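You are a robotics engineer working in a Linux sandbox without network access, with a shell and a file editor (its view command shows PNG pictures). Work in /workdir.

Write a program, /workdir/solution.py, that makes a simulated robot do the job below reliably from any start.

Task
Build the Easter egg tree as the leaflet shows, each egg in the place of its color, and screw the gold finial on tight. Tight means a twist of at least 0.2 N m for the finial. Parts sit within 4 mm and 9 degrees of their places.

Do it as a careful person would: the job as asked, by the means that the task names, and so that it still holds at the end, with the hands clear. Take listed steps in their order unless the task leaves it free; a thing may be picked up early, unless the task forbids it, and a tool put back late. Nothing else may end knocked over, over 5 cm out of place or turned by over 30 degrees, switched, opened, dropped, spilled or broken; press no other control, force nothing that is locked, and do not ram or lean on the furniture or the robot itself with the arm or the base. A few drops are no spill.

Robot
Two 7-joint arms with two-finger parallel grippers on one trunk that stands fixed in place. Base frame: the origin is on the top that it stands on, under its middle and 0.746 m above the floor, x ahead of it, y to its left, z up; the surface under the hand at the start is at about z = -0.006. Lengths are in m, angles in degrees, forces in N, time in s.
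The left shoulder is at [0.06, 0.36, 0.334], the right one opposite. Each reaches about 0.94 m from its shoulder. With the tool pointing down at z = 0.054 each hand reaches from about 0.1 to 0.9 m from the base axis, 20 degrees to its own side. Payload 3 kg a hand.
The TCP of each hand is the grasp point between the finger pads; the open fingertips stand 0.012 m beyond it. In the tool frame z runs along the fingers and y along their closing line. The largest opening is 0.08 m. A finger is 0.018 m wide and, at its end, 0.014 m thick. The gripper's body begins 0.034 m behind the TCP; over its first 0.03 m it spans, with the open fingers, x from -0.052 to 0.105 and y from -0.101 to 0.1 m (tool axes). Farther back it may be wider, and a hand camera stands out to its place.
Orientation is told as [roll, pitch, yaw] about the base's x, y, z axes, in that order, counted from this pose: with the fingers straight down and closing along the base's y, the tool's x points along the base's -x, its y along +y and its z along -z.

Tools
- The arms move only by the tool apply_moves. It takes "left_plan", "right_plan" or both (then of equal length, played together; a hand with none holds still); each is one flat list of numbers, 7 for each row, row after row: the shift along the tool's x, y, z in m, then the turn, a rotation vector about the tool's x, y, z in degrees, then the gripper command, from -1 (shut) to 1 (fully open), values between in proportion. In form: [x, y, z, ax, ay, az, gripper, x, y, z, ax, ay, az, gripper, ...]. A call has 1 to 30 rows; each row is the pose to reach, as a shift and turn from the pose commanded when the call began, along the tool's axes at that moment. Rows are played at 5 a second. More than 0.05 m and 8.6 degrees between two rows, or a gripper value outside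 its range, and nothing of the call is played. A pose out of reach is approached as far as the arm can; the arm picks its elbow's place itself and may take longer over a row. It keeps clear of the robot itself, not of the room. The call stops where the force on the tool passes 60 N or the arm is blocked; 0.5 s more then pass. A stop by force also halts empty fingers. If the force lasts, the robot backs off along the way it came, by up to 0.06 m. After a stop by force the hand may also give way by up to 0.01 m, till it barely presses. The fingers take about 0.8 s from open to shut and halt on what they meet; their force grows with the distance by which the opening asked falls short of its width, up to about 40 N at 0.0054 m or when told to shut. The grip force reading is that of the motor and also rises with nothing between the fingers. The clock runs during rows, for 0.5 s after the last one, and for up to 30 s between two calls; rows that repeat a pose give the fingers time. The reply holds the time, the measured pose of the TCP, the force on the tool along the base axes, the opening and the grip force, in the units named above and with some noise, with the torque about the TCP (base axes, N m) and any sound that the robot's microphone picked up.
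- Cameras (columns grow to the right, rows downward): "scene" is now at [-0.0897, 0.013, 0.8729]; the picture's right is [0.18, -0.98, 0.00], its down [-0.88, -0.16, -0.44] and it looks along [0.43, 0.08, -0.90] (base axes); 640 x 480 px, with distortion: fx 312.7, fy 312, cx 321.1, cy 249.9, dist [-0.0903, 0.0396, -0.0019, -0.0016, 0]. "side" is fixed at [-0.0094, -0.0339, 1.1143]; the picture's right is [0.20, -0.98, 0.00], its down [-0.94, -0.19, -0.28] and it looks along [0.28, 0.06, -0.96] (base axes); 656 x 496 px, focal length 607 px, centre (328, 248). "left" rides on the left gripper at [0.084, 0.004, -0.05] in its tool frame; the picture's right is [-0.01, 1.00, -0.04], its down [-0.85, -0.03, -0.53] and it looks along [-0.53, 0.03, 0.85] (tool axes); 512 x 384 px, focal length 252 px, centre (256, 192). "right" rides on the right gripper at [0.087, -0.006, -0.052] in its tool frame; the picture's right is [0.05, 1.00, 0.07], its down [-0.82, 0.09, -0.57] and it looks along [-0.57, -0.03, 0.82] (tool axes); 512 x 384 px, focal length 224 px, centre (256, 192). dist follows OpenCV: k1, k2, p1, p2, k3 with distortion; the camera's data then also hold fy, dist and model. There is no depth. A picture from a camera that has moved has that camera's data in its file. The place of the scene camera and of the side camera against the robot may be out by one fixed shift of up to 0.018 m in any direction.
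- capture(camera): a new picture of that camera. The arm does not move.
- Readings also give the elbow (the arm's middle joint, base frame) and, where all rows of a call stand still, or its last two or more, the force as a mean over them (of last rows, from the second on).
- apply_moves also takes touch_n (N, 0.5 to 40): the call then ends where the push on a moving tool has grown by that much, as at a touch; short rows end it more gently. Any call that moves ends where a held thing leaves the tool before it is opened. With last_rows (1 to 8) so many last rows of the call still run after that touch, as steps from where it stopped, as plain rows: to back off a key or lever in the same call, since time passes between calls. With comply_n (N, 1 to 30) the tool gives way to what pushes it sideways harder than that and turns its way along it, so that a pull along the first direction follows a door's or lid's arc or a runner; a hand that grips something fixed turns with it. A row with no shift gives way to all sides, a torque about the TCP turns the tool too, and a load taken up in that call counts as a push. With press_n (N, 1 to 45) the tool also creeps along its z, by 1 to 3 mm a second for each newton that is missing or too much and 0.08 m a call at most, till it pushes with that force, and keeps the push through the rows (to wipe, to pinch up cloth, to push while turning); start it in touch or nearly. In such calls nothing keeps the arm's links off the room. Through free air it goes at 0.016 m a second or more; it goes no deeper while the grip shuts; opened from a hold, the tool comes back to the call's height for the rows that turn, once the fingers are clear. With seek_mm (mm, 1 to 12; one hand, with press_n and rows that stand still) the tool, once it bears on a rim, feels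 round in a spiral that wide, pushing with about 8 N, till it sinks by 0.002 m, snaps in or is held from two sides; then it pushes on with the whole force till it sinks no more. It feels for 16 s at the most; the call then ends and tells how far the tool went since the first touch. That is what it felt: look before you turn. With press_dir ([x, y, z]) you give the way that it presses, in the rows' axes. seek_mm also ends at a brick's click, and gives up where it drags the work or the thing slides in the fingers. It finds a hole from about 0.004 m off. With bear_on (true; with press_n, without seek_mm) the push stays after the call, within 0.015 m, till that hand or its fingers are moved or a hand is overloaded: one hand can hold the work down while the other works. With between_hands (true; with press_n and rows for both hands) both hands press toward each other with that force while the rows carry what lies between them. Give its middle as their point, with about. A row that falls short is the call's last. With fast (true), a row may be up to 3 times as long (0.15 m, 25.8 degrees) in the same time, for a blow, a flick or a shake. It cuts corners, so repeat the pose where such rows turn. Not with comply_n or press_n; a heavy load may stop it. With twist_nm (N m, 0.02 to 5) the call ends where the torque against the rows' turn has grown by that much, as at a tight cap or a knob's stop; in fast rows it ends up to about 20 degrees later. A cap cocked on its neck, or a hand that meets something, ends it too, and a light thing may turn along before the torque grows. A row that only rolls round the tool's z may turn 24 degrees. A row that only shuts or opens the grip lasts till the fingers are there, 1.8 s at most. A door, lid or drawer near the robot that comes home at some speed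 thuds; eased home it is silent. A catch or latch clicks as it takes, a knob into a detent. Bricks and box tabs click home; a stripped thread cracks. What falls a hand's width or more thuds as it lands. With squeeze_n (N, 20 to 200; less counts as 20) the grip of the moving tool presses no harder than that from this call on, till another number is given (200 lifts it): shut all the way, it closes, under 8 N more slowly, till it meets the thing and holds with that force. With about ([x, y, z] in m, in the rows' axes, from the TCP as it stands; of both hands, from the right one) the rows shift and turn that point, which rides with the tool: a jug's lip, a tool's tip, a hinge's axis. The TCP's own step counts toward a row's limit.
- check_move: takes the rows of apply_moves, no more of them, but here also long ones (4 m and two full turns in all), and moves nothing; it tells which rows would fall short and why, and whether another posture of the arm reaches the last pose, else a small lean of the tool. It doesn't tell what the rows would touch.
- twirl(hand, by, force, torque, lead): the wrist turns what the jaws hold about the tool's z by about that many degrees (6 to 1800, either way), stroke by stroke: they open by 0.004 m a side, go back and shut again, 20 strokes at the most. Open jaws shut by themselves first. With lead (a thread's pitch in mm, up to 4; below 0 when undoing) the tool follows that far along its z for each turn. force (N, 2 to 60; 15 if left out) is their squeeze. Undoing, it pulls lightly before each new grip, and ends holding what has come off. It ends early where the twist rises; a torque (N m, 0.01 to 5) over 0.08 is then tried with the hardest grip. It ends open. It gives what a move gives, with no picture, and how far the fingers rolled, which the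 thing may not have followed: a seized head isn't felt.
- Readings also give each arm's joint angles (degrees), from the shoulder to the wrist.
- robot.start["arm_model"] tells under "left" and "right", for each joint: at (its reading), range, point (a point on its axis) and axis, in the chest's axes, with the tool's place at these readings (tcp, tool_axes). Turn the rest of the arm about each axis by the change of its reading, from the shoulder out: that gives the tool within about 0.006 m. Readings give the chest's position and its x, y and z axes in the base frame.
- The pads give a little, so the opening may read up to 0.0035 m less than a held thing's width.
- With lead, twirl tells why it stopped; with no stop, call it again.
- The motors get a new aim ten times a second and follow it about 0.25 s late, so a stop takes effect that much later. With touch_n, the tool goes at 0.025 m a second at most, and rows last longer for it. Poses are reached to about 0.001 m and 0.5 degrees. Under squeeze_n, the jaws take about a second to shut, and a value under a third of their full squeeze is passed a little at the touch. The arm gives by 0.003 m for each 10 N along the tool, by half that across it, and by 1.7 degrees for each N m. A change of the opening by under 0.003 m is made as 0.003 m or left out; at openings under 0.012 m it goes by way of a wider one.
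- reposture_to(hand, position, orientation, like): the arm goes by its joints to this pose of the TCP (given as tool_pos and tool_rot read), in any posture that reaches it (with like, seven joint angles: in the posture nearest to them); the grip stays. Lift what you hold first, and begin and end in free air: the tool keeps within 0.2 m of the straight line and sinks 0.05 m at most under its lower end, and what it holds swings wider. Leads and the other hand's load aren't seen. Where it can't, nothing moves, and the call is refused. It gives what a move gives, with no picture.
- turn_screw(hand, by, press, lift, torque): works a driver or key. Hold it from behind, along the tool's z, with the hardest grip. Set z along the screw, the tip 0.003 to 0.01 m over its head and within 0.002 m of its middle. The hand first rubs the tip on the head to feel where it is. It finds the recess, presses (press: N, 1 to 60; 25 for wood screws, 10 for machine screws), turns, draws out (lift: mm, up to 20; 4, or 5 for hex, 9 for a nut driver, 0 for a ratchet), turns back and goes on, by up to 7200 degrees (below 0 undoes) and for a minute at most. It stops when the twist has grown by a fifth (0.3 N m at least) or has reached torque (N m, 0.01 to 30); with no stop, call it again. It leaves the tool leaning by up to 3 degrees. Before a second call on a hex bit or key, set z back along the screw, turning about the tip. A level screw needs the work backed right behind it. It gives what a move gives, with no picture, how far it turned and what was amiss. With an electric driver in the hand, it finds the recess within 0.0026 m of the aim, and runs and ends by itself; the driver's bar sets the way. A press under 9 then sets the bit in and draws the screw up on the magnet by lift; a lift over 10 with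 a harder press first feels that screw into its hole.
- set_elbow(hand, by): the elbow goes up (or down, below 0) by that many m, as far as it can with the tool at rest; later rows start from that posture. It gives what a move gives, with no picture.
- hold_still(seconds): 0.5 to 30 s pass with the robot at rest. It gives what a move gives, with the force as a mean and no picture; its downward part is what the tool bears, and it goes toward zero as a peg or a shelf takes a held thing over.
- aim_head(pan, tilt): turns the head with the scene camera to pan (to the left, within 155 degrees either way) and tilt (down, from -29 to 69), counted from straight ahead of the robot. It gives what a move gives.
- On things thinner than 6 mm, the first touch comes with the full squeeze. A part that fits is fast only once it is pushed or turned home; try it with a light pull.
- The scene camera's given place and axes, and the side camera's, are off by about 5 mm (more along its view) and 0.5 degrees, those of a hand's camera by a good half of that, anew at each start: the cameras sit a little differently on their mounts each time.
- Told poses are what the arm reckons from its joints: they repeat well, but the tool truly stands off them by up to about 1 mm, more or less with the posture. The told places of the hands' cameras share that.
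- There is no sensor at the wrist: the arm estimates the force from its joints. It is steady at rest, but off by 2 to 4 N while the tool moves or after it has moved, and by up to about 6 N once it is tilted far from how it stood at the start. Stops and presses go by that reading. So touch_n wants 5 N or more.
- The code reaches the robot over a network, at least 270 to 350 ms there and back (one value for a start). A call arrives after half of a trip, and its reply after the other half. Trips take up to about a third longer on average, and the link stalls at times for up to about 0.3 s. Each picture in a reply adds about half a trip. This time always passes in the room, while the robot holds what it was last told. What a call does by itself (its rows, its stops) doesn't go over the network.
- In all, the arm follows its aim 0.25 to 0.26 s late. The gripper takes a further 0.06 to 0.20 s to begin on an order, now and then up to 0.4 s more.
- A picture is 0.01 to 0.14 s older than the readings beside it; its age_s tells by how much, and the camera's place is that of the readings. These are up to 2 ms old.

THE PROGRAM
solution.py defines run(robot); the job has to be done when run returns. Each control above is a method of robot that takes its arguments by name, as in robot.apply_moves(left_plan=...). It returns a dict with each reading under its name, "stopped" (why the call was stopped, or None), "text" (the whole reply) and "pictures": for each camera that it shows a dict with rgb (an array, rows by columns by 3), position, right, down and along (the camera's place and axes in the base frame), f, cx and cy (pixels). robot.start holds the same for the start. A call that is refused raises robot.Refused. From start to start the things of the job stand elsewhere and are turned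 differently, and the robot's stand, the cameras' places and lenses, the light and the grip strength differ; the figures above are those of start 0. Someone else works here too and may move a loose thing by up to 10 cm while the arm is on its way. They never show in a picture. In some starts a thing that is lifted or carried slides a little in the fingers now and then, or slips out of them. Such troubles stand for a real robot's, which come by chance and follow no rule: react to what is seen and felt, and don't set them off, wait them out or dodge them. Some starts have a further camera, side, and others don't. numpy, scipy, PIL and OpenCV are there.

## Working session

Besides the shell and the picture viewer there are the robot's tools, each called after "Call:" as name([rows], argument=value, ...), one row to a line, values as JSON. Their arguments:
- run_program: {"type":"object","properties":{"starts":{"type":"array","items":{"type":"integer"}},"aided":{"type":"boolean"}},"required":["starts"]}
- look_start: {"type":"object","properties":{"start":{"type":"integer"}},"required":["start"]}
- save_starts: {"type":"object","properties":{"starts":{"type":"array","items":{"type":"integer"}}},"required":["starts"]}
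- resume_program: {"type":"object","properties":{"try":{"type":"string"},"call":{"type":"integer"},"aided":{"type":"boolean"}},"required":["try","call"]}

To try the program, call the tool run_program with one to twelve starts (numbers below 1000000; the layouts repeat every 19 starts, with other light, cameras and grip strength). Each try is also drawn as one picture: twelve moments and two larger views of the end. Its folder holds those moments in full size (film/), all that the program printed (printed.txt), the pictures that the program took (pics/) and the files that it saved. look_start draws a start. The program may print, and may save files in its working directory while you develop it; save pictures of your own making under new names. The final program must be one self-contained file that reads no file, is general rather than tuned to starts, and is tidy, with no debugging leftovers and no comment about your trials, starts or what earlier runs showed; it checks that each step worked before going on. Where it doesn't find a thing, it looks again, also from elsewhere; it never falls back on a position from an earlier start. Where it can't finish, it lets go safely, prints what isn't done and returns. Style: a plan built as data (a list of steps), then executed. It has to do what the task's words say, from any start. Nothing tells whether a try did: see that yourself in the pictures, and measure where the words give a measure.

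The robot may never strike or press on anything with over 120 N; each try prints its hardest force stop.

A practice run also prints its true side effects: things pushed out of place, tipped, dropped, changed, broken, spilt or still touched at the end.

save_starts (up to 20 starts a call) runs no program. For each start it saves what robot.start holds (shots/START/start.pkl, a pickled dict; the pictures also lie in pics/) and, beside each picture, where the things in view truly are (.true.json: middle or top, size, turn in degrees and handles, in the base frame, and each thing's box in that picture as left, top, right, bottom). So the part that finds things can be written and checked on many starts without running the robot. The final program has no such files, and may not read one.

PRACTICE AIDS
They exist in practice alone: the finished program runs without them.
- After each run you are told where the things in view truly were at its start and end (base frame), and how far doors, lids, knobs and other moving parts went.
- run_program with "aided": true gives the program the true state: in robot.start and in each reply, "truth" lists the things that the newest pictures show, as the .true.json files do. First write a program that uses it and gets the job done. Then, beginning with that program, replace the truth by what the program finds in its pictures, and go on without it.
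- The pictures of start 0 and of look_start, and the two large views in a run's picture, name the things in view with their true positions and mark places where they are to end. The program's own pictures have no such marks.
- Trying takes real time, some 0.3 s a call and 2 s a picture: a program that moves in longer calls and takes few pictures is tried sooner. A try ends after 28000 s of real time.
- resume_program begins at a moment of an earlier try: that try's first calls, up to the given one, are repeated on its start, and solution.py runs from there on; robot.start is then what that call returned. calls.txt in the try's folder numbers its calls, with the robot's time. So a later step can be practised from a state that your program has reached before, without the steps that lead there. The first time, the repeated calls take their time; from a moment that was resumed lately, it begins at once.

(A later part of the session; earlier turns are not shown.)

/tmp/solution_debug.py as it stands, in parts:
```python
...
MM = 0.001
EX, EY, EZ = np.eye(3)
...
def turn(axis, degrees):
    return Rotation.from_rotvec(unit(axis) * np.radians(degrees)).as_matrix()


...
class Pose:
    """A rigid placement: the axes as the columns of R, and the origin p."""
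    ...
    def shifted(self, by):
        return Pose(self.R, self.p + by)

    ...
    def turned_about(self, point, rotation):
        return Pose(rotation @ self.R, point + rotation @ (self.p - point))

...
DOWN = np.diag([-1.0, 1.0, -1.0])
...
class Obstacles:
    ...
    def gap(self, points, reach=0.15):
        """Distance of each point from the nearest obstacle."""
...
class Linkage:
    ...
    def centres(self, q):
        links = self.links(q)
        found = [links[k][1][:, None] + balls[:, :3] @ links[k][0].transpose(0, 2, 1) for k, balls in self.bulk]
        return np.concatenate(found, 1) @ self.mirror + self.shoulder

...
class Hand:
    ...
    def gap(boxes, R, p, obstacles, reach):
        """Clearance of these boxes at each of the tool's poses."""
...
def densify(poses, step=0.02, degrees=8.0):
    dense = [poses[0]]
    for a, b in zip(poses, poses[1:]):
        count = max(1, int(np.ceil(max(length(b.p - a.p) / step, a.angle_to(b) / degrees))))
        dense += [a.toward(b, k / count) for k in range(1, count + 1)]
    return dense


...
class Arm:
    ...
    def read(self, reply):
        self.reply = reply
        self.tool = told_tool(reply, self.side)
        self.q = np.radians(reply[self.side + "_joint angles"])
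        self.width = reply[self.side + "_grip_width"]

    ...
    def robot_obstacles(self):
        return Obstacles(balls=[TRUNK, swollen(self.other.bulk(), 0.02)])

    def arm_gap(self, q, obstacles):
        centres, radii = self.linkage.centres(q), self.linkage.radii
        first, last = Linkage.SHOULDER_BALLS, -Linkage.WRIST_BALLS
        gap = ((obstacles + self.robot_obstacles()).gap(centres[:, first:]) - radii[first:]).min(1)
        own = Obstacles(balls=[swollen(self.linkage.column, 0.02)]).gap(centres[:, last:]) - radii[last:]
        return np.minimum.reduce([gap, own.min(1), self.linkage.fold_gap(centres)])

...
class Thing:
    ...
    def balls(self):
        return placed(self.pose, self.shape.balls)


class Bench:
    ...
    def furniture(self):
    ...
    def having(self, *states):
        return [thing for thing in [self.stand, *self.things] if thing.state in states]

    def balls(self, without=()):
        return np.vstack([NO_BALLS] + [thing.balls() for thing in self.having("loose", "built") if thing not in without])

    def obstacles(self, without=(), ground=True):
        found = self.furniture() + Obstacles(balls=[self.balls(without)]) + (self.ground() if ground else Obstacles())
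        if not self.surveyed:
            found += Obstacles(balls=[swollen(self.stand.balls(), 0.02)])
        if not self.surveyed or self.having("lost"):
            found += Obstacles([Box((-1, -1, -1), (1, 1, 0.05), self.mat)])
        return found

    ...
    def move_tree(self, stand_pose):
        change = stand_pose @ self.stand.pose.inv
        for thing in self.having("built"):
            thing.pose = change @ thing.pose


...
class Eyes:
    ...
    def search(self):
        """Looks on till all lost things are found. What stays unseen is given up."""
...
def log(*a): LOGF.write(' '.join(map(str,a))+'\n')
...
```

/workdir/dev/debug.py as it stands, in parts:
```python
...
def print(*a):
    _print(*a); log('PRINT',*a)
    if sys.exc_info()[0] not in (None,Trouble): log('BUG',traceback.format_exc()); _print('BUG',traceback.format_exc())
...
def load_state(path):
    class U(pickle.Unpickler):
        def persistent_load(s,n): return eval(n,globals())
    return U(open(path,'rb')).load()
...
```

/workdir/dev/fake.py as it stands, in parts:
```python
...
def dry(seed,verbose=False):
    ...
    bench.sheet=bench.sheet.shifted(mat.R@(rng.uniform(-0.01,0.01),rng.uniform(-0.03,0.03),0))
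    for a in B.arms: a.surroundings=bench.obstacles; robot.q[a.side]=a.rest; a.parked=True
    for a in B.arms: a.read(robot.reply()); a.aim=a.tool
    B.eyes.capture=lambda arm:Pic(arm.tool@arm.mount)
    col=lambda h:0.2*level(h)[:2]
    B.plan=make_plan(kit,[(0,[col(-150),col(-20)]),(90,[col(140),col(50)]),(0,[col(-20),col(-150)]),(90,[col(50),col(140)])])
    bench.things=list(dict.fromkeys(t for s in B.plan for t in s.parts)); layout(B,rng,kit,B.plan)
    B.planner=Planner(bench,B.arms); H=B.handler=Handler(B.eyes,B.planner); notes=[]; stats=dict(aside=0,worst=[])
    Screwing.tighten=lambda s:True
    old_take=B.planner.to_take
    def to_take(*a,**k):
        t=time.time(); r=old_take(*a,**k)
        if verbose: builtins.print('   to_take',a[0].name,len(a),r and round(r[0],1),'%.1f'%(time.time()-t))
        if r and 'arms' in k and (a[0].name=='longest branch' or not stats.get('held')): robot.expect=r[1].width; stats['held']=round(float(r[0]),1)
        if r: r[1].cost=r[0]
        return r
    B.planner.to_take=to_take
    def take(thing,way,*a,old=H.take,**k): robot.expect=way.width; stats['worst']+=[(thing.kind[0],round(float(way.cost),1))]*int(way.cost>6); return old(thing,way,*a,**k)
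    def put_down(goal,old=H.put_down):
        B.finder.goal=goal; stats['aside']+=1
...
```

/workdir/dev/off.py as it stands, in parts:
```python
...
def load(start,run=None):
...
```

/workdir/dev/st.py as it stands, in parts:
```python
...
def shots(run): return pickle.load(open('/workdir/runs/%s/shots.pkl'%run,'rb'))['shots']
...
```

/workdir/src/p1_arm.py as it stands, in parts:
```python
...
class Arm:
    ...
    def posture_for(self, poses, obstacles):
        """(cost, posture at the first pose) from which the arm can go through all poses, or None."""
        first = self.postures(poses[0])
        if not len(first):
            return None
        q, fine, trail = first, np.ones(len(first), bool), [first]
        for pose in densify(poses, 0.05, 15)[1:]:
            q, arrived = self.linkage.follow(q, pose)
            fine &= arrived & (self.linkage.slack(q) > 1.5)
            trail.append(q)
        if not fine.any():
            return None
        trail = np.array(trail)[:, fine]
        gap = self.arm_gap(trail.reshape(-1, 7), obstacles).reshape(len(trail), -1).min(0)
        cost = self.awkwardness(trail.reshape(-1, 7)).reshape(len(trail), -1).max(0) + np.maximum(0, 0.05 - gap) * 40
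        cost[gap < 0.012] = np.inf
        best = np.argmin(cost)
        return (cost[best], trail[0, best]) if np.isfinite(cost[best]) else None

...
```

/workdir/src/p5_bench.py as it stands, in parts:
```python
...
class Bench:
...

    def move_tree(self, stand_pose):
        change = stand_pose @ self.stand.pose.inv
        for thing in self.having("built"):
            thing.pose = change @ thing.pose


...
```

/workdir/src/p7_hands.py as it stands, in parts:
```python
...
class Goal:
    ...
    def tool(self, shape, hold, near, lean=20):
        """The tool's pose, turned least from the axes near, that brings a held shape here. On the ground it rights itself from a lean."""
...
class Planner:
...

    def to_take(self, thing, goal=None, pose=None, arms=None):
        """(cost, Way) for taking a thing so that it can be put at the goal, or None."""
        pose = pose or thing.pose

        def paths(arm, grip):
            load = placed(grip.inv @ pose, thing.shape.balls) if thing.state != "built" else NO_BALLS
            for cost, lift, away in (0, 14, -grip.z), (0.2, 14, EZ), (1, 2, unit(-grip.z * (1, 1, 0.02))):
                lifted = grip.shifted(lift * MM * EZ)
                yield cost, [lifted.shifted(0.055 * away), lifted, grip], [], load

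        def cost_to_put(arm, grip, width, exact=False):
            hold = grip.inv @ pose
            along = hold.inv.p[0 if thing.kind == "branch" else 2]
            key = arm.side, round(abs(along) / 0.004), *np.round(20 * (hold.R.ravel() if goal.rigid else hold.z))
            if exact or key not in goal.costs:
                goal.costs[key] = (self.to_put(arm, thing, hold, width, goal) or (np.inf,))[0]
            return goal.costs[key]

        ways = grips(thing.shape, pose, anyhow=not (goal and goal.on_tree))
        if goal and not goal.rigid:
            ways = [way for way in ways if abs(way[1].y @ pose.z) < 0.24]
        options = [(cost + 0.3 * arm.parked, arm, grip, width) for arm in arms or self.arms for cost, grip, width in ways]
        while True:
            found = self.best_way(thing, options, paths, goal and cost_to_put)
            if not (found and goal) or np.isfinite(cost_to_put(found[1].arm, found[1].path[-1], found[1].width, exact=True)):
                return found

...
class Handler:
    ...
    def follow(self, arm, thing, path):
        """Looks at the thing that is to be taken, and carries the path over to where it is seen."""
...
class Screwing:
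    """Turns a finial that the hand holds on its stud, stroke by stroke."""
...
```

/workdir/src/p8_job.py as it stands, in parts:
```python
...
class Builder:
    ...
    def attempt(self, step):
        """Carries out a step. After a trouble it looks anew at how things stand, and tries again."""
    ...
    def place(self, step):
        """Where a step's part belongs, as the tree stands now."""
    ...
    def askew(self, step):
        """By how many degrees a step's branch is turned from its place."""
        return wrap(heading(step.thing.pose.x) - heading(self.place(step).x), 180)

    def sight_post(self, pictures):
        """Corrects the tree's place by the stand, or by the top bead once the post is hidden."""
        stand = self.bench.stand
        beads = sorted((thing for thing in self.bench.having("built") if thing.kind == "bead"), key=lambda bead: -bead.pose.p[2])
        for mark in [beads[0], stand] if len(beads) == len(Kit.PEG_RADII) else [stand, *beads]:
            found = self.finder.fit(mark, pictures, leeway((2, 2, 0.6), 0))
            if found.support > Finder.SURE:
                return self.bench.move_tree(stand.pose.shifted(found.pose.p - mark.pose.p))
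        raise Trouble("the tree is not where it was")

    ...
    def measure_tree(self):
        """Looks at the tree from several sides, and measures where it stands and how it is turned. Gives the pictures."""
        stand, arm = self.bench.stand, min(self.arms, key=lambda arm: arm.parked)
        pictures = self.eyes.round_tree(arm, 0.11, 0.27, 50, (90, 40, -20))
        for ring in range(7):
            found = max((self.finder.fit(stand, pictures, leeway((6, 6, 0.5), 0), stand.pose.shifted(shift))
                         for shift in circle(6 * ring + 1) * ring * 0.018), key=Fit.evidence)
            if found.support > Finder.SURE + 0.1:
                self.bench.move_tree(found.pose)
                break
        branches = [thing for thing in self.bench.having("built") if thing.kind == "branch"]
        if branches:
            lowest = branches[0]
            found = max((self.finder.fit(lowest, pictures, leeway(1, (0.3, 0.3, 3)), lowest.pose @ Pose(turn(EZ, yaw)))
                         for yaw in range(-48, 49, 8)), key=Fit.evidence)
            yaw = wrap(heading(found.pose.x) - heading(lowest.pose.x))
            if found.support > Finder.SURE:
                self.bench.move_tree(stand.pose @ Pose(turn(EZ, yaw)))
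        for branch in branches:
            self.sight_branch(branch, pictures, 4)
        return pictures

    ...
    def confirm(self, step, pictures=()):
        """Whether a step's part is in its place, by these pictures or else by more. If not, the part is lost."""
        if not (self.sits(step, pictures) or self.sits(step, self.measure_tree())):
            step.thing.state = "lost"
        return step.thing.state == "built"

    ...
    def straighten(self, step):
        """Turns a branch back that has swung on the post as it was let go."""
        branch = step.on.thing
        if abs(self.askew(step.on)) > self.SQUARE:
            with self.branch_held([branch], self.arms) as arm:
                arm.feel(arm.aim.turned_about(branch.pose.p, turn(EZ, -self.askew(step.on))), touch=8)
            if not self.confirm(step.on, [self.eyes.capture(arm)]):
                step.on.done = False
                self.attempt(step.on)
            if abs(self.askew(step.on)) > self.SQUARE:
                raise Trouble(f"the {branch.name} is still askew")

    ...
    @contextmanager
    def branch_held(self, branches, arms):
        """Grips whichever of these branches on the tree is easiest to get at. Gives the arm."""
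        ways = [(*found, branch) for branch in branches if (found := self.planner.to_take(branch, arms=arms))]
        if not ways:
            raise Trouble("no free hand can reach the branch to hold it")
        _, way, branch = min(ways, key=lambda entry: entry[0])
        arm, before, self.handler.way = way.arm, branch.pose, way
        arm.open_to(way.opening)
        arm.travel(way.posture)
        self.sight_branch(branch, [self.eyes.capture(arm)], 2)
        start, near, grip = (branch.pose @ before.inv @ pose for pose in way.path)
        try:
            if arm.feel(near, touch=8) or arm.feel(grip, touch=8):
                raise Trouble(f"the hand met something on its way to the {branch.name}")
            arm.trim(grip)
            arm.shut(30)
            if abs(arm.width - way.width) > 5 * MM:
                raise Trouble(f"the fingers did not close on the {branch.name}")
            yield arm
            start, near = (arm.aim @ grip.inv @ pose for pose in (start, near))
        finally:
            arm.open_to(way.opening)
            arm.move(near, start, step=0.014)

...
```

```bash
cd /workdir && cat > dev/q1.py <<'E'
from dev.st import *
for n in (86,165,292,352,406,556,614):
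    B=load_state('048_start76/state_%d.pkl'%n); R=B.bench.stand.pose.R
    print(n,'%.1e'%np.abs(R.T@R-np.eye(3)).max(),['%.0e'%np.abs(t.pose.R.T@t.pose.R-np.eye(3)).max() for t in B.bench.things if t.pose][:8],['%.0e'%np.abs(a.aim.R.T@a.aim.R-np.eye(3)).max() for a in B.arms])
B=load_state('048_start76/state_319.pkl'); arm=B.arms[1]; L=arm.linkage
q=np.radians([[-6,18,36,141,-87,-21,-142]])
def P(p,r): return Pose(Rotation.from_euler('xyz',r,degrees=True).as_matrix()@DOWN,p)
poses=[P([0.3859,0.0195,0.1887],[-0.1,39.9,-101.0]),P([0.3926,0.0531,0.1324],[-0.3,39.9,-101.2]),P([0.3996,0.0523,0.1337],[0.2,40,-89.2]),P([0.3964,0.0444,0.1602],[0.1,40,-89.2])]
for pose in densify(poses,0.02,4):
    q,ok=L.follow(q,pose); c=L.centres(q)[0]
    g={n:(o.gap(c)-L.radii)[6:] for n,o in dict(f=B.bench.furniture(),t=Obstacles(balls=[B.bench.balls()]),r=arm.robot_obstacles()).items()}
    print(np.degrees(q[0]).round(),ok,{n:(round(v.min(),3),int(v.argmin())+6,c[v.argmin()+6].round(3).tolist()) for n,v in g.items() if n=='f'},arm.arm_gap(q,B.bench.obstacles()))
print(L.owners, B.bench.sheet.p, B.bench.sheet.R)
E
python -m dev.q1; sed -n 112,132p src/p4_fit.py
```

```text
86 4.4e-16 ['2e-16', '6e-35', '3e-34', '3e-36', '2e-35', '6e-16', '6e-16', '2e-16'] ['4e-16', '4e-16']
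165 3.6e-14 ['4e-14', '6e-35', '3e-34', '3e-36', '4e-14', '6e-16', '6e-16', '2e-16'] ['1e-16', '6e-16']
292 2.4e-10 ['2e-10', '6e-35', '2e-10', '3e-36', '2e-10', '2e-10', '6e-16', '2e-16'] ['7e-16', '7e-19']
352 6.4e-09 ['6e-09', '6e-35', '6e-09', '3e-36', '6e-09', '6e-09', '6e-09', '2e-16'] ['1e-16', '3e-08']
406 1.7e-07 ['2e-07', '2e-07', '2e-07', '2e-35', '2e-07', '2e-07', '2e-07', '2e-16'] ['4e-16', '4e-16']
556 1.0e-02 ['1e-02', '1e-02', '1e-02', '2e-35', '1e-02', '1e-02', '1e-02', '1e-02'] ['4e-16', '2e-02']
614 5.6e-01 ['6e-01', '6e-01', '6e-01', '2e-35', '6e-01', '6e-01', '6e-01', '6e-01'] ['4e-16', '7e-16']
[  -7.   18.   36.  141.  -87.  -21. -142.] [ True] {'f': (np.float64(0.096), 11, [0.25, -0.379, 0.605])} [0.096]
[  -5.   20.   35.  143.  -76.  -20. -154.] [ True] {'f': (np.float64(0.1), 11, [0.261, -0.376, 0.597])} [0.1]
[   0.   22.   32.  144.  -66.  -21. -163.] [ True] {'f': (np.float64(0.111), 11, [0.27, -0.364, 0.59])} [0.084]
[   5.   24.   28.  143.  -59.  -22. -169.] [ True] {'f': (np.float64(0.12), 6, [0.098, -0.356, 0.42])} [0.068]
[  10.   26.   24.  143.  -54.  -23. -173.] [ True] {'f': (np.float64(0.123), 6, [0.101, -0.353, 0.418])} [0.052]
[   2.   29.   30.  139.  -65.  -20. -169.] [ True] {'f': (np.float64(0.117), 11, [0.301, -0.357, 0.561])} [0.052]
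[ -13.   37.   44.  135.  -83.  -11. -161.] [ True] {'f': (np.float64(0.071), 11, [0.326, -0.402, 0.527])} [0.053]
[ -36.   64.   68.  136.  -91.   17. -173.] [False] {'f': (np.float64(-0.033), 11, [0.351, -0.506, 0.395])} [-0.033]
[ -38.   63.   70.  137.  -89.   17. -175.] [ True] {'f': (np.float64(-0.039), 11, [0.346, -0.512, 0.403])} [-0.039]
[ -40.   62.   72.  139.  -86.   18. -177.] [ True] {'f': (np.float64(-0.046), 11, [0.341, -0.519, 0.41])} [-0.046]
[0 0 0 0 0 1 1 1 1 1 1 2 2 2 2 2 2 2 2 2 3 3 3 3 3 3 3 3 3 3 4 4 4 4] [ 0.551  0.085 -0.001] [[ 0.039  0.501 -0.865]
 [-0.999  0.017 -0.035]
 [-0.002  0.866  0.501]]
                     (traces.points @ pose.R.T * traces.planes).sum(1)] * spread

    traces = Traces(shape, pose, pictures, 2, colour, hiders) if pictures else None
    for last in (False, False, False, True):
        if traces is None or len(traces.points) < 12:
            return Fit(guess, by_view=np.full(len(pictures), np.nan))
        widest = np.percentile(length(effects(traces)), 90) * blur_share
        traces = Traces(shape, pose, pictures, np.clip(2.2 * widest, 2, 30), colour, hiders)
        for _ in range(5):
            jacobian = effects(traces)
            blur = np.clip(length(jacobian) * blur_share, 0.5, 14)
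            misses, sure = traces.pulls(pose(traces.points * (1 + change[6])), blur)
            weighted = jacobian.T * (sure / (4 * blur ** 2))
            change += spread * np.linalg.solve(weighted @ jacobian + np.eye(7), weighted @ misses - change / spread)
            pose = pivot.nudged(change) @ pivot.inv @ guess
            blur_share *= 0.6 if last else 0.84
    agreement = traces.agreement(pose(traces.points * (1 + change[6])))
    counts = np.bincount(traces.view, minlength=len(pictures))
    by_view = np.bincount(traces.view, agreement, len(pictures)) / np.where(counts < 10, np.nan, counts)
    return Fit(pose, agreement.sum() / max(len(agreement), 12), by_view, len(agreement), 1 + change[6])
```

```bash
cd /workdir && cat > dev/e_tmp.py <<'E'
from dev.ed import sub
sub('''    def move_tree(self, stand_pose):
        change = stand_pose @ self.stand.pose.inv
        for thing in self.having("built"):
            thing.pose = change @ thing.pose
''','''    def move_tree(self, shift=0.0, yaw=0.0):
        post = self.stand.pose.p
        for thing in self.having("built"):
            thing.pose = thing.pose.turned_about(post, turn(EZ, yaw)).shifted(shift)
''')
sub("self.bench.move_tree(stand.pose.shifted(found.pose.p - mark.pose.p))","self.bench.move_tree(found.pose.p - mark.pose.p)")
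sub("self.bench.move_tree(found.pose)\n","self.bench.move_tree(found.pose.p - stand.pose.p)\n")
sub("self.bench.move_tree(stand.pose @ Pose(turn(EZ, yaw)))","self.bench.move_tree(yaw=yaw)")
E
python -m dev.e_tmp; grep -n "move_tree" src/*.py; grep -n "pivot" src/p4_fit.py; grep -n "def leeway" -A8 src/p4_fit.py
cat > dev/q1.py <<'E'
from dev.st import *
B=load_state('048_start76/state_319.pkl'); arm=B.arms[1]; L=arm.linkage
print(np.degrees(L.low),np.degrees(L.high))
br=[t for t in B.bench.things if t.name=='short branch'][0]
c,w=B.planner.to_take(br,arms=B.arms); print(c,np.degrees(w.posture),[p.p for p in w.path])
for st,dg in (0.05,15),(0.01,3):
    q=w.posture[None]
    for pose in densify(w.path,st,dg)[1:]:
        q,ok=L.follow(q,pose); print(np.degrees(q[0]).round(),ok)
    print()
E
python -m dev.q1; grep -n "def cheapest" -A28 src/*.py | cut -d- -f3-
```

```text
src/p5_bench.py:83:    def move_tree(self, shift=0.0, yaw=0.0):
src/p8_job.py:96:                return self.bench.move_tree(found.pose.p - mark.pose.p)
src/p8_job.py:113:                self.bench.move_tree(found.pose.p - stand.pose.p)
src/p8_job.py:122:                self.bench.move_tree(yaw=yaw)
104:def fit(shape, guess, pictures, spread, colour=None, hiders=NO_BALLS, pivot=None):
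105:    """Moves a shape till its edges lie on those in the pictures; the spread is along and about the pivot's axes."""
106:    pivot = pivot or Pose(p=guess.p)
110:        levers = pose(traces.points) - pivot(change[:3])
111:        return np.c_[traces.planes @ pivot.R, np.cross(levers, traces.planes) @ pivot.R,
126:            pose = pivot.nudged(change) @ pivot.inv @ guess
99:def leeway(shift, degrees, stretch=0.0):
100-    """How far a shape may be off: in mm along the three axes, in degrees about them, and in size."""
101-    return np.r_[np.broadcast_to(shift, 3) * MM, np.radians(np.broadcast_to(degrees, 3)), stretch] + 1e-9
102-
103-
104-def fit(shape, guess, pictures, spread, colour=None, hiders=NO_BALLS, pivot=None):
105-    """Moves a shape till its edges lie on those in the pictures; the spread is along and about the pivot's axes."""
106-    pivot = pivot or Pose(p=guess.p)
107-    change, pose, blur_share = np.zeros(7), guess, 1.0
[-164.  -99. -164.    6. -164.  -33. -209.] [164.  99. 164. 174. 164. 179. 119.]
1.941854393070697 [  -9.332   18.149   38.416  142.084  -85.058  -20.203 -144.5  ] [array([0.386, 0.02 , 0.188]), array([0.392, 0.055, 0.146]), array([0.392, 0.055, 0.132])]
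[  -4.   22.   36.  144.  -67.  -19. -163.] [ True]
[   5.   25.   29.  143.  -56.  -21. -172.] [ True]
[  10.   26.   26.  143.  -52.  -23. -175.] [ True]

[  -8.   19.   38.  143.  -79.  -20. -151.] [ True]
[  -5.   20.   36.  143.  -73.  -20. -156.] [ True]
[  -2.   21.   34.  143.  -68.  -20. -161.] [ True]
[   1.   22.   32.  143.  -64.  -21. -164.] [ True]
[   4.   23.   29.  143.  -60.  -21. -167.] [ True]
[   7.   25.   27.  142.  -57.  -22. -169.] [ True]
[   9.   25.   25.  143.  -55.  -23. -172.] [ True]
[  11.   26.   24.  143.  -53.  -24. -174.] [ True]

src/p6_eyes.py:4:def cheapest(options, *judges, near_enough=0.6):
    """The best (cost, result) among (cost, details...) options. Each judge in turn gives a further (cost, result) or None."""
    queue = sorted((cost, k, 0, None) for k, (cost, *_) in enumerate(options))
    while queue and np.isfinite(queue[0][0]):
        cost, k, stage, result = heapq.heappop(queue)
        if stage == len(judges):
            return cost + near_enough, result
        verdict = judges[stage](*options[k][1:])
        if verdict:
            heapq.heappush(queue, (cost + verdict[0] - near_enough * (stage + 1 == len(judges)), k, stage + 1, verdict[1]))
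    return None


class Eyes:
    """Brings the cameras to where they see what is needed."""

    SIGHT = unit((0, -0.17, 1))
    SHEET_VIEWS = (  # the point on the sheet, distance, yaw, slope, roll
        ((-0.06, 0.17), 0.24, -35, 42, 0), ((0, 0.16), 0.34, 0, 50, -65), ((0.1, 0.08), 0.19, 10, 50, 0),
        ((0.04, 0.19), 0.2, 35, 35, 0), ((0, 0.16), 0.3, 0, 50, 65))
    SWEEP = ((-0.24, 0.1), (-0.16, 0.27), (-0.12, 0.42), (0.12, 0.42), (0.16, 0.27), (0.08, 0.12))  # on one side of the mat
    OUTSKIRTS = ((-0.35, 0.15), (-0.28, 0.54), (0, 0.54), (0.3, 0.5), (0.32, 0.28))

    def __init__(self, robot, arms):
        self.robot, self.arms = robot, arms
        self.bench = self.finder = None
        self.whites = {}

    def capture(self, arm):
```

```bash
cd /workdir && for r in 048_start78 048_start79; do n=$(grep -n "cannot be put down" runs/$r/log.txt | head -1 | cut -d: -f1); sed -n "$((n-42)),${n}p" runs/$r/log.txt | sed 's/, /,/g' | cut -c1-190; echo; done
```

```text
106 196.5 apply r [0.4168,-0.0341,0.2643] [0.6,-9.7,104.9] F [-1.3,-0.1,-0.9] -0.03 w 0.0163  
107 capture right #34
    in hand True sup 0.76/0.77 d [-0.1,0.0,0.2] [-0.1,0.0,0.0] ERR [-0.7,0.9,-0.2] tilt 0/0 yaw 105.2/105.0 0.3s
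    fit stand sup 0.73 n 293 d [-0.7,1.0,-0.2] 0.0
  seat [396.1,-30.3,59.7] goal [374.6,48.6,57.4]
108 199.3 apply r [0.3964,-0.0301,0.2156] [0.5,-9.7,104.9] F [0.7,-0.7,1.2] 0.1 w 0.0163  
109 201.1 apply r [0.396,-0.0304,0.1964] [0.5,-10.2,105.1] F [-2.7,-0.9,3.0] 0.24 w 0.0163  
110 capture right #35
    in hand True sup 0.80/0.81 d [0.1,0.0,-0.2] [-0.1,-0.1,0.0] ERR [-0.7,1.4,-0.4] tilt 1/1 yaw 105.4/105.0 0.3s
111 203.8 apply r [0.3961,-0.0302,0.1842] [0.4,-10.1,105.2] F [-0.3,1.1,0.8] -0.05 w 0.0163  ['touch']
112 205.2 apply r [0.3958,-0.0298,0.1844] [0.3,-9.7,105.3] F [0.2,-0.2,0.3] -0.04 w 0.0163  ['touch']
113 207.5 apply r [0.4169,-0.0351,0.2647] [0.3,-9.7,105.1] F [0.6,-0.7,-2.0] -0.01 w 0.0163  
114 208.8 repos r [0.3772,-0.0436,0.265] [0.3,-9.7,105.1] F [2.3,-0.2,0.5] 0.0 w 0.0163 [37,-14,5,146,14,45,-72] 
115 capture right #36
    in hand True sup 0.43/0.78 d [-1.2,0.5,-13.5] [0.2,-9.5,-0.3] ERR [-0.1,1.1,0.9] tilt 10/9 yaw 105.7/105.0 0.3s
116 210.9 apply r [0.4158,-0.0332,0.2644] [0.4,-9.7,105.1] F [-1.6,-0.6,-1.1] -0.14 w 0.0163  
117 capture right #37
    in hand True sup 0.77/0.77 d [-0.0,-0.0,0.1] [0.0,0.0,0.0] ERR [-1.0,1.6,0.5] tilt 10/9 yaw 105.6/105.0 0.3s
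    fit stand sup 0.77 n 253 d [-0.7,0.3,-0.2] 0.0
118 213.3 repos r [0.3742,-0.0356,0.2658] [0.5,-0.1,104.8] F [1.8,0.7,-1.2] -0.04 w 0.0163 [37,-11,9,142,3,50,-61] 
119 capture right #38
    in hand True sup 0.81/0.82 d [0.0,-0.2,0.1] [0.0,0.1,0.1] ERR [-0.9,1.0,0.9] tilt 0/0 yaw 105.2/105.0 0.3s
120 215.5 apply r [0.4141,-0.0255,0.2645] [0.5,-0.1,104.7] F [-1.0,-0.3,-1.0] -0.02 w 0.0163  
121 capture right #39
    in hand True sup 0.82/0.82 d [0.0,-0.1,0.1] [0.0,0.1,0.0] ERR [-0.5,1.1,-0.1] tilt 0/0 yaw 105.2/105.0 0.3s
    fit stand sup 0.76 n 167 d [0.0,-0.2,0.1] 0.0
  seat [395.3,-29.7,59.5] goal [373.9,48.7,57.3]
122 218.3 apply r [0.3952,-0.0298,0.215] [0.4,-0.1,104.8] F [0.3,-1.2,0.5] -0.11 w 0.0163  
123 219.3 apply r [0.3954,-0.0298,0.2152] [0.4,-0.1,104.8] F [0.2,-1.2,0.5] -0.09 w 0.0163  
124 221.0 apply r [0.3953,-0.0293,0.1968] [0.4,-0.5,105.1] F [1.0,-2.1,4.1] 0.04 w 0.0163  
125 capture right #40
    in hand True sup 0.79/0.80 d [0.1,-0.1,-0.2] [0.0,-0.1,0.0] ERR [-0.3,0.8,-0.3] tilt 0/0 yaw 105.4/105.0 0.3s
126 223.8 apply r [0.3956,-0.0294,0.1837] [0.3,-0.6,105.2] F [0.9,1.1,0.7] -0.16 w 0.0163  ['touch']
127 225.1 apply r [0.3957,-0.0295,0.1837] [0.3,-0.6,105.3] F [-0.2,1.1,-1.5] -0.22 w 0.0163  ['touch']
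128 227.5 apply r [0.4136,-0.025,0.2647] [0.8,0.2,104.5] F [-0.2,0.1,-0.5] -0.16 w 0.0163  
129 228.8 repos r [0.3746,-0.0351,0.2649] [0.5,0.1,104.9] F [1.7,-0.4,-1.9] -0.05 w 0.0163 [40,-11,6,142,2,50,-60] 
130 capture right #41
    in hand True sup 0.47/0.86 d [1.1,0.1,-12.4] [0.2,-8.9,-0.1] ERR [-0.3,1.5,-1.5] tilt 9/9 yaw 105.3/105.0 0.3s
131 231.0 apply r [0.4132,-0.0248,0.2653] [0.6,0.1,104.9] F [-2.1,-0.8,-1.8] 0.02 w 0.0163  
132 capture right #42
    in hand True sup 0.86/0.87 d [-0.0,-0.1,0.2] [0.0,0.1,0.1] ERR [-0.8,1.8,-1.7] tilt 8/9 yaw 105.2/105.0 0.3s
    fit stand sup 0.76 n 155 d [-0.5,0.1,0.1] 0.0
PRINT To thread on the longest branch: the longest branch cannot be put down as it sits in the hand.

    fit stand sup 0.74 n 343 d [0.9,0.0,-0.5] 0.0
  seat [352.9,35.6,96.0] goal [426.8,47.3,94.1]
181 321.9 apply l [0.3533,0.0356,0.2209] [0.4,-9.6,8.8] F [0.1,-0.7,-1.6] 0.15 w 0.0169  
182 322.9 apply l [0.3532,0.0356,0.2212] [0.4,-9.6,8.8] F [0.4,-0.9,-1.4] 0.15 w 0.0169  
183 324.0 apply l [0.3523,0.0359,0.2207] [-0.1,-9.5,8.4] F [-0.1,0.1,-2.3] 0.17 w 0.0169  
184 325.6 apply l [0.3523,0.0355,0.203] [-0.1,-10.0,8.5] F [-1.9,1.8,1.4] 0.23 w 0.0169  
185 capture left #55
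    in hand True sup 0.75/0.75 d [-0.0,-0.1,-0.1] [0.0,-0.0,0.1] ERR [0.2,0.1,-0.5] tilt 1/1 yaw 8.8/-171.0 0.3s
186 328.2 apply l [0.3523,0.0356,0.1916] [0.0,-9.7,8.7] F [-2.9,-0.6,2.3] 0.12 w 0.0169  ['touch']
187 329.6 apply l [0.3523,0.0354,0.1915] [-0.1,-9.6,8.9] F [-0.8,0.7,1.2] -0.02 w 0.0169  ['touch']
188 331.9 apply l [0.3476,0.0157,0.2707] [0.5,-9.3,8.8] F [0.1,0.1,-0.9] -0.02 w 0.0169  
189 333.2 repos l [0.3414,0.0556,0.2712] [0.4,-9.3,8.9] F [-1.2,-0.3,-0.6] 0.09 w 0.0169 [39,-21,11,152,-6,45,62] 
190 capture left #56
    in hand True sup 0.34/0.78 d [-1.0,-0.0,-12.1] [0.2,-9.2,-0.0] ERR [0.6,0.5,-0.2] tilt 9/9 yaw 9.3/-171.0 0.3s
191 335.3 apply l [0.3477,0.0161,0.2703] [0.6,-9.3,8.9] F [1.9,1.4,-1.0] -0.06 w 0.0169  
192 capture left #57
    in hand True sup 0.79/0.79 d [0.1,-0.0,0.0] [0.0,0.0,0.0] ERR [0.5,0.2,0.3] tilt 9/9 yaw 9.2/-171.0 0.3s
    fit stand sup 0.72 n 326 d [0.0,0.3,-0.1] 0.0
193 337.6 repos l [0.3496,0.0576,0.2707] [0.5,-0.1,8.7] F [0.7,-1.6,-0.6] 0.04 w 0.0169 [39,-18,7,147,2,51,53] 
194 capture left #58
    in hand True sup 0.81/0.81 d [0.0,-0.1,0.2] [0.2,0.1,0.0] ERR [0.1,0.1,-0.4] tilt 0/0 yaw 9.0/-171.0 0.4s
195 339.8 apply l [0.3562,0.0173,0.2713] [0.5,-0.2,8.7] F [0.3,-0.3,-1.4] 0.11 w 0.0169  
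196 capture left #59
    in hand True sup 0.79/0.80 d [-0.2,-0.1,0.0] [0.1,-0.1,0.0] ERR [0.7,0.3,-0.1] tilt 0/1 yaw 8.9/-171.0 0.3s
    fit stand sup 0.76 n 284 d [-0.2,-0.2,0.2] 0.0
  seat [353.0,35.8,96.2] goal [426.6,47.5,94.2]
197 342.5 apply l [0.3531,0.0363,0.2204] [0.6,-0.2,8.8] F [0.2,-0.4,-0.6] 0.09 w 0.0169  
198 343.6 apply l [0.3535,0.0356,0.2225] [1.0,-0.2,9.3] F [0.5,0.2,-0.3] 0.0 w 0.0169  
199 344.6 apply l [0.3523,0.0356,0.2209] [1.0,-0.1,8.7] F [0.4,-0.5,-0.1] 0.1 w 0.0169  
200 346.3 apply l [0.3526,0.0357,0.2026] [1.0,-0.7,8.9] F [-0.6,1.8,2.8] 0.28 w 0.0169  
201 capture left #60
    in hand True sup 0.82/0.83 d [0.1,0.0,-0.1] [0.2,0.0,-0.0] ERR [0.3,0.2,-1.0] tilt 0/1 yaw 9.1/-171.0 0.3s
202 349.0 apply l [0.353,0.0355,0.1913] [0.8,-0.7,9.0] F [-1.3,1.0,1.3] 0.08 w 0.0169  ['touch']
203 350.3 apply l [0.353,0.0356,0.1911] [0.7,-0.9,9.2] F [-0.1,0.5,-0.2] -0.1 w 0.0169  ['touch']
204 352.6 apply l [0.3563,0.0171,0.2707] [0.8,0.3,8.3] F [1.2,0.9,-1.3] -0.02 w 0.0169  
205 353.8 repos l [0.35,0.0569,0.2714] [0.8,-0.1,8.8] F [1.7,-1.4,-1.6] 0.02 w 0.0169 [38,-18,9,147,3,51,53] 
206 capture left #61
    in hand True sup 0.35/0.83 d [0.7,0.2,-11.7] [0.6,-8.7,-0.2] ERR [1.1,0.8,0.2] tilt 9/8 yaw 9.1/-171.0 0.3s
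207 355.9 apply l [0.3561,0.0171,0.2709] [1.1,-0.1,8.8] F [0.6,-1.1,-1.5] -0.08 w 0.0169  
208 capture left #62
    in hand True sup 0.82/0.82 d [0.0,0.0,-0.0] [0.1,0.0,-0.0] ERR [1.1,-0.2,-0.2] tilt 9/8 yaw 9.1/-171.0 0.3s
    fit stand sup 0.75 n 254 d [0.1,0.4,0.0] 0.0
PRINT To thread on the long branch: the long branch cannot be put down as it sits in the hand.
```

```bash
cd /workdir; grep -n "stand" src/p3_shapes.py; ls shots | tr '\n' ' '; python - <<'E'
import json,glob
for d in sorted(glob.glob('/workdir/shots/*'),key=lambda s:int(s.split('/')[-1])):
    seen={}
    for f in glob.glob(d+'/pics/*.true.json'):
        T=json.load(open(f)); T=T if isinstance(T,list) else T.get('things',T)
        for u in T:
            if any(k in u['name'] for k in('stand','mat','leaflet','finial')): seen[u['name']]=u.get('yaw')
    print(d.split('/')[-1],seen)
E
```

```text
128:        self.stand = self.draw_stand()
140:    def draw_stand(self):
148:        return Shape("stand", layers, [], balls, self.mm)
0 1 2 3 4 5 6 7 8 0 {}
1 {}
2 {}
3 {}
4 {}
5 {}
6 {}
7 {}
8 {}
```

```bash
cd /workdir; sed -n 100,160p src/p3_shapes.py; cat > dev/q2.py <<'E'
from dev.st import *
import re
for d in sorted(glob.glob('runs/0[34]*')):
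    try: S=shots(d[5:])
    except Exception as e: continue
    L=open(d+'/log.txt').read(); m=re.search(r'^scale \S+ stand \[.*?\] (\S+)',L,re.M)
    if not m: continue
    seen={}
    for s in S:
        for u in s['truth'] or []:
            if 'stand' in u['name'] or 'board' in u['name']: seen.setdefault(u['name'],[]).append((s['n'],u['yaw']))
    print(d[5:],'%.1f'%float(m[1]),{k:(v[0],v[-1]) for k,v in seen.items()},flush=True)
E
python -m dev.q2
```

```text
        return (uv @ self.normals.T - (self.corners * self.normals).sum(1)).max(1)

    def spread(self, spacing):
        lengths = length(self.sides)
        run = np.cumsum(lengths)
        at = np.arange(spacing / 2, run[-1], max(spacing, run[-1] / 600))
        side = np.searchsorted(run, at)
        after = (side + 1) % len(run)
        rest = (run[side] - at) / lengths[side]
        weights = np.stack([rest / self.depths[side], (1 - rest) / self.depths[after]])[..., None]
        return (weights[0] * self.points[side] + weights[1] * self.points[after]) / weights.sum(0), self.normals[side]


class Kit:
    """The parts' forms, drawn in mm, at the size that the kit is found to have."""

    MAT = (331.5, 822.4, 8)
    PEG_RADII = (126.7, 103.9, 76.55, 56.25)
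    COLLAR, PITCH, POST, STUD, BAR, PEG = 48, 38, 198, 208, 10, 10
    EGG = ((10.3, -16), (13.9, -10), (15.6, -4), (15.9, 2), (15.2, 9), (12.4, 17), (8.7, 23), (3.5, 27.4), (0, 28.6))
    BEAD = ((9.3, -14), (13.5, -8), (15.3, 0), (13.5, 8), (9.3, 14))
    FINIAL = ((15, 8.3), (14, 15), (10.6, 21), (6.5, 25), (0, 28.5))

    def __init__(self, scale):
        self.scale, self.mm = scale, scale * MM
        corner = np.array(self.MAT[:2]) / 2
        sheet = [(x, y, 0) for x in np.linspace(-1, 1, 15) * corner[0] for y in np.linspace(-1, 1, 35) * corner[1]]
        self.mat = Shape("mat", [[np.array(sheet)]], [], [], self.mm)
        self.stand = self.draw_stand()
        self.branches = [self.draw_branch(radius) for radius in self.PEG_RADII]
        egg = rounded(self.EGG)
        stripes = [ring_mark(np.interp(z, *egg.T[::-1]), z, (1, z / 35), sense, PALE, 30)
                   for z, sense in ((-1, -1), (1.8, 1), (7, -1), (9.8, 1))]
        self.egg = Shape("egg", [[lathe(egg)]], stripes + [ring_mark(3.3, -16, (0, -1), 1, DARK, 12)],
                         [[(0, 0, -1, 15.6), (0, 0, 6, 15.3), (0, 0, 16, 12.3)]], self.mm)
        self.bead = Shape("bead", [[lathe(rounded(self.BEAD))]],
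                          [ring_mark(6.55, 14 * up, (0, up), -up, DARK, 24) for up in (-1, 1)], [[(0, 0, 0, 15.5)]], self.mm)
        self.finial = Shape("finial", [[lathe([(12.1, -18), (15, -14), *rounded(self.FINIAL, 18)])]],
                            [ring_mark(4.9, -18, (0, -1), 1, DARK, 14)], [[(0, 0, -5, 15.5), (0, 0, 4, 15), (0, 0, 12, 14.8)]], self.mm)

    def draw_stand(self):
        section = np.array([out * 4.95 + np.cross(EZ, out) * aside for out in circle(4) for aside in (-4, 4)])
        post = [section + height * EZ for height in np.linspace(self.COLLAR, self.POST - 4, 12)]
        layers = [[lathe([(78.1, 0), (78.1, 15.5), (70.9, 23.4)], count=96)], [lathe([(16.8, 34), (16.8, self.COLLAR)])],
                  [np.vstack(post + [0.78 * section + self.POST * EZ])],
                  [lathe([(3.85, self.POST), (3.85, self.STUD - 1.2), (2.85, self.STUD)])]]
        balls = [ball_ring(radius, height, 12, int(radius * 0.55)) for radius, height in ((67, 11), (53, 15), (38, 18), (23, 21))]
        balls += [chain((0, 0, 20), (0, 0, 33), 18), chain((0, 0, 50), (0, 0, 202), 6.6)]
        return Shape("stand", layers, [], balls, self.mm)

    def draw_branch(self, radius):
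        top, ends = self.BAR / 2, [(-radius, 0, 0), (radius, 0, 0)]
        bar = np.array(list(itertools.product(np.linspace(-radius, radius, 25), (-9.1, 9.1), (-top, top))))
        discs = [lathe([(size, -top), (size, top)], at) for size, at in zip((14.1, 14.1, 16.1), [*ends, (0, 0, 0)])]
        pegs = [lathe([(3, top), (3, top + self.PEG - 1.5), (2.1, top + self.PEG)], at, 24) for at in ends]
        balls = [chain((-radius, aside, 0), (radius, aside, 0), 6, 7) for aside in (-3.7, 3.7)]
        balls += [ball_ring(size, 0, 6, 9, at) for size, at in zip((8.6, 8.6, 10), [*ends, (0, 0, 0)])]
        balls += [chain(at + 7 * EZ, at + 12 * EZ, 3.4) for at in ends]
        holes = [square_mark(5.4, up * top, up) for up in (-1, 1)]
        return Shape("branch", [[bar, *discs], pegs], holes, balls, self.mm, peg=(radius, 0, top))
036_start20 -5.4 {}
036_start21 1.4 {}
036_start22 -6.5 {}
036_start23 6.4 {}
036_start24 6.4 {}
036_start25 5.1 {}
036_start26 -4.3 {}
037_start23 6.3 {}
037_start38 1.7 {}
037_start39 -5.4 {}
037_start40 1.4 {}
037_start41 -6.5 {}
037_start42 6.4 {}
038_start41 -6.5 {}
038_start43 6.4 {}
038_start44 5.1 {}
038_start45 -4.2 {}
038_start46 -2.0 {}
038_start61 6.4 {}
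039_start57 1.7 {}
039_start58 -5.4 {}
039_start59 1.4 {}
039_start60 -6.5 {}
039_start62 6.4 {}
039_start63 5.1 {}
040_start62 6.4 {}
040_start64 -4.3 {}
040_start65 -1.9 {}
040_start80 6.4 {}
040_start81 6.4 {}
040_start83 -4.2 {}
048_start76 1.7 {}
048_start77 -5.4 {}
048_start78 1.5 {}
048_start79 -6.5 {}
```

```bash
cd /workdir && cat > dev/e_tmp.py <<'E'
from dev.ed import sub
sub('''    def to_take(self, thing, goal=None, pose=None, arms=None):
        """(cost, Way) for taking a thing so that it can be put at the goal, or None."""
''','''    def to_take(self, thing, goal=None, pose=None, arms=None, yaw=0.0):
        """(cost, Way) for taking a thing so that it can be put at the goal, or be turned by yaw where it is; or None."""
''')
sub('''                lifted = grip.shifted(lift * MM * EZ)
                yield cost, [lifted.shifted(0.055 * away), lifted, grip], [], load
''','''                path = [grip.shifted(lift * MM * EZ + 0.055 * away), grip.shifted(lift * MM * EZ), grip]
                yield cost, path, [tool.turned_about(pose.p, turn(EZ, yaw)) for tool in path[::-1] if yaw], load
''')
sub('''    def branch_held(self, branches, arms):
        """Grips whichever of these branches on the tree is easiest to get at. Gives the arm."""
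        ways = [(*found, branch) for branch in branches if (found := self.planner.to_take(branch, arms=arms))]
''','''    def branch_held(self, branches, arms, yaw=0.0):
        """Grips whichever of these branches on the tree is easiest to get at, with room to turn it by yaw. Gives the arm."""
        ways = [(*found, branch) for branch in branches if (found := self.planner.to_take(branch, arms=arms, yaw=yaw))]
''')
sub("with self.branch_held([branch], self.arms) as arm:","with self.branch_held([branch], self.arms, -self.askew(step.on)) as arm:")
sub('''        cost[gap < 0.012] = np.inf
''','''        lurch = np.degrees(np.abs(np.diff(trail, axis=0)).max((0, 2), initial=0))
        cost += np.maximum(0, lurch / 18 - 1)
        cost[(gap < 0.012) | (lurch > 50)] = np.inf
''')
E
python -m dev.e_tmp; tail -22 dev/fake.py | cut -c1-250
```

```text
    H.take,H.put_down=take,put_down
    def grope(s):
        t=time.time(); r=GROPE(s); stats.setdefault('grope',[]).append((r and len(r),round(time.time()-t))); return r
    Route.by_groping=grope
    globals_=Builder.attempt.__globals__; globals_['print']=lambda *a:(notes.append(' '.join(map(str,a))),sys.exc_info()[0] in (None,Trouble) or traceback.print_exc()); B.TRIES=2
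    t0=time.time(); moved=rng.integers(1,18)
    for k,step in enumerate(B.plan):
        if verbose: builtins.print(step.text,'%.0f'%(time.time()-t0))
        if k==moved:
            t=rng.choice([t for t in bench.having('loose') if t.kind!='branch']); scatter(B,rng,t,t.pose.p,0.1,0.7 if t.kind!='bead' else 0.2)
        if not B.attempt(step):
            notes.append(str([(t.name,np.round(bench.stand.pose.local(t.pose.p),3).tolist(),round(heading(t.pose.z)),t.upright) for t in step.parts if t.state!='built']))
            if step.action not in (Builder.clear_ground,Builder.set_egg): break
    B.finish()
    builtins.print(seed,'%.0fs'%(time.time()-t0),'calls',robot.n,'short',robot.short,stats,list(dict.fromkeys(n[:170] for n in notes if 'is built' not in n and 'Not done' not in n)),flush=True)
    return B
GROPE=Route.by_groping
MATS=[(0.32,0.40),(-0.02,0.11),(-0.008,0.012),(-8,8)]
if __name__=='__main__':
    if len(sys.argv)==2: dry(int(sys.argv[1]),True)
    else:
        for s in range(int(sys.argv[1]),int(sys.argv[2])): dry(s)
```

```bash
cd /workdir && python - <<'E'
s=open('dev/fake.py').read()
s=s.replace("            if step.action not in (Builder.clear_ground,Builder.set_egg): break","            if step.vital: break")
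s=s.replace("        if not B.attempt(step):\n","        if step.action is Builder.straighten: step.on.thing.pose=step.on.thing.pose@Pose(turn(EZ,rng.choice([-1,1])*rng.uniform(3,12)))\n        if not B.attempt(step):\n")
s=s.replace("    Screwing.tighten=lambda s:True\n","    Screwing.tighten=lambda s:True\n    def confirm(step,pictures=(),old=B.confirm): step.thing.pose=B.place(step); return old(step,pictures)\n    B.confirm=confirm\n")
s=s.replace("(a[0].name=='longest branch' or not stats.get('held')): robot.expect=r[1].width; stats['held']=round(float(r[0]),1)","(k.get('yaw') or a[0].name=='longest branch' or not stats.get('held')): robot.expect=r[1].width; stats.setdefault('turn' if k.get('yaw') else 'held',[]).append(round(float(r[0]),1))")
s=s.replace("moved=rng.integers(1,18)","moved=rng.integers(1,22)")
open('dev/fake.py','w').write(s)
E
(OMP_NUM_THREADS=1 timeout 560 python -m dev.fake 100 103 > /tmp/f1.txt 2>&1 &) ; OMP_NUM_THREADS=1 timeout 560 python -m dev.fake 103 106 > /tmp/f2.txt 2>&1; sleep 5; cat /tmp/f1.txt /tmp/f2.txt
```

```text
100 153s calls 456 short 0 {'aside': 5, 'worst': [('f', 7.2)], 'turn': [1.6, 1.2, 2.0, 0.9], 'grope': [(3, 1), (3, 0)], 'held': [4.6]} []
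101 66s calls 407 short 0 {'aside': 4, 'worst': [('f', 6.5)], 'turn': [1.4, 1.2, 1.8, 1.3], 'grope': [(3, 0), (3, 0)], 'held': [4.1]} []
102 101s calls 359 short 0 {'aside': 1, 'worst': [('e', 7.0), ('e', 6.2)], 'turn': [1.5, 1.2, 1.9, 1.2], 'grope': [(4, 0)], 'held': [6.8]} []
103 131s calls 467 short 0 {'aside': 6, 'worst': [('e', 7.8), ('f', 7.5)], 'turn': [1.4, 1.3, 2.3, 0.9], 'grope': [(3, 0)], 'held': [4.6]} []
104 257s calls 445 short 0 {'aside': 6, 'worst': [('f', 7.3)], 'turn': [1.8, 1.2, 1.7, 1.4], 'grope': [(3, 0), (3, 0), (None, 16), (3, 2)], 'held': [4.6]} []
105 160s calls 455 short 0 {'aside': 4, 'worst': [('e', 7.8), ('f', 6.3), ('e', 6.2)], 'turn': [2.0, 1.2, 1.9, 0.9], 'grope': [(4, 0), (3, 1), (2, 0)], 'held': [5.8]} []
```

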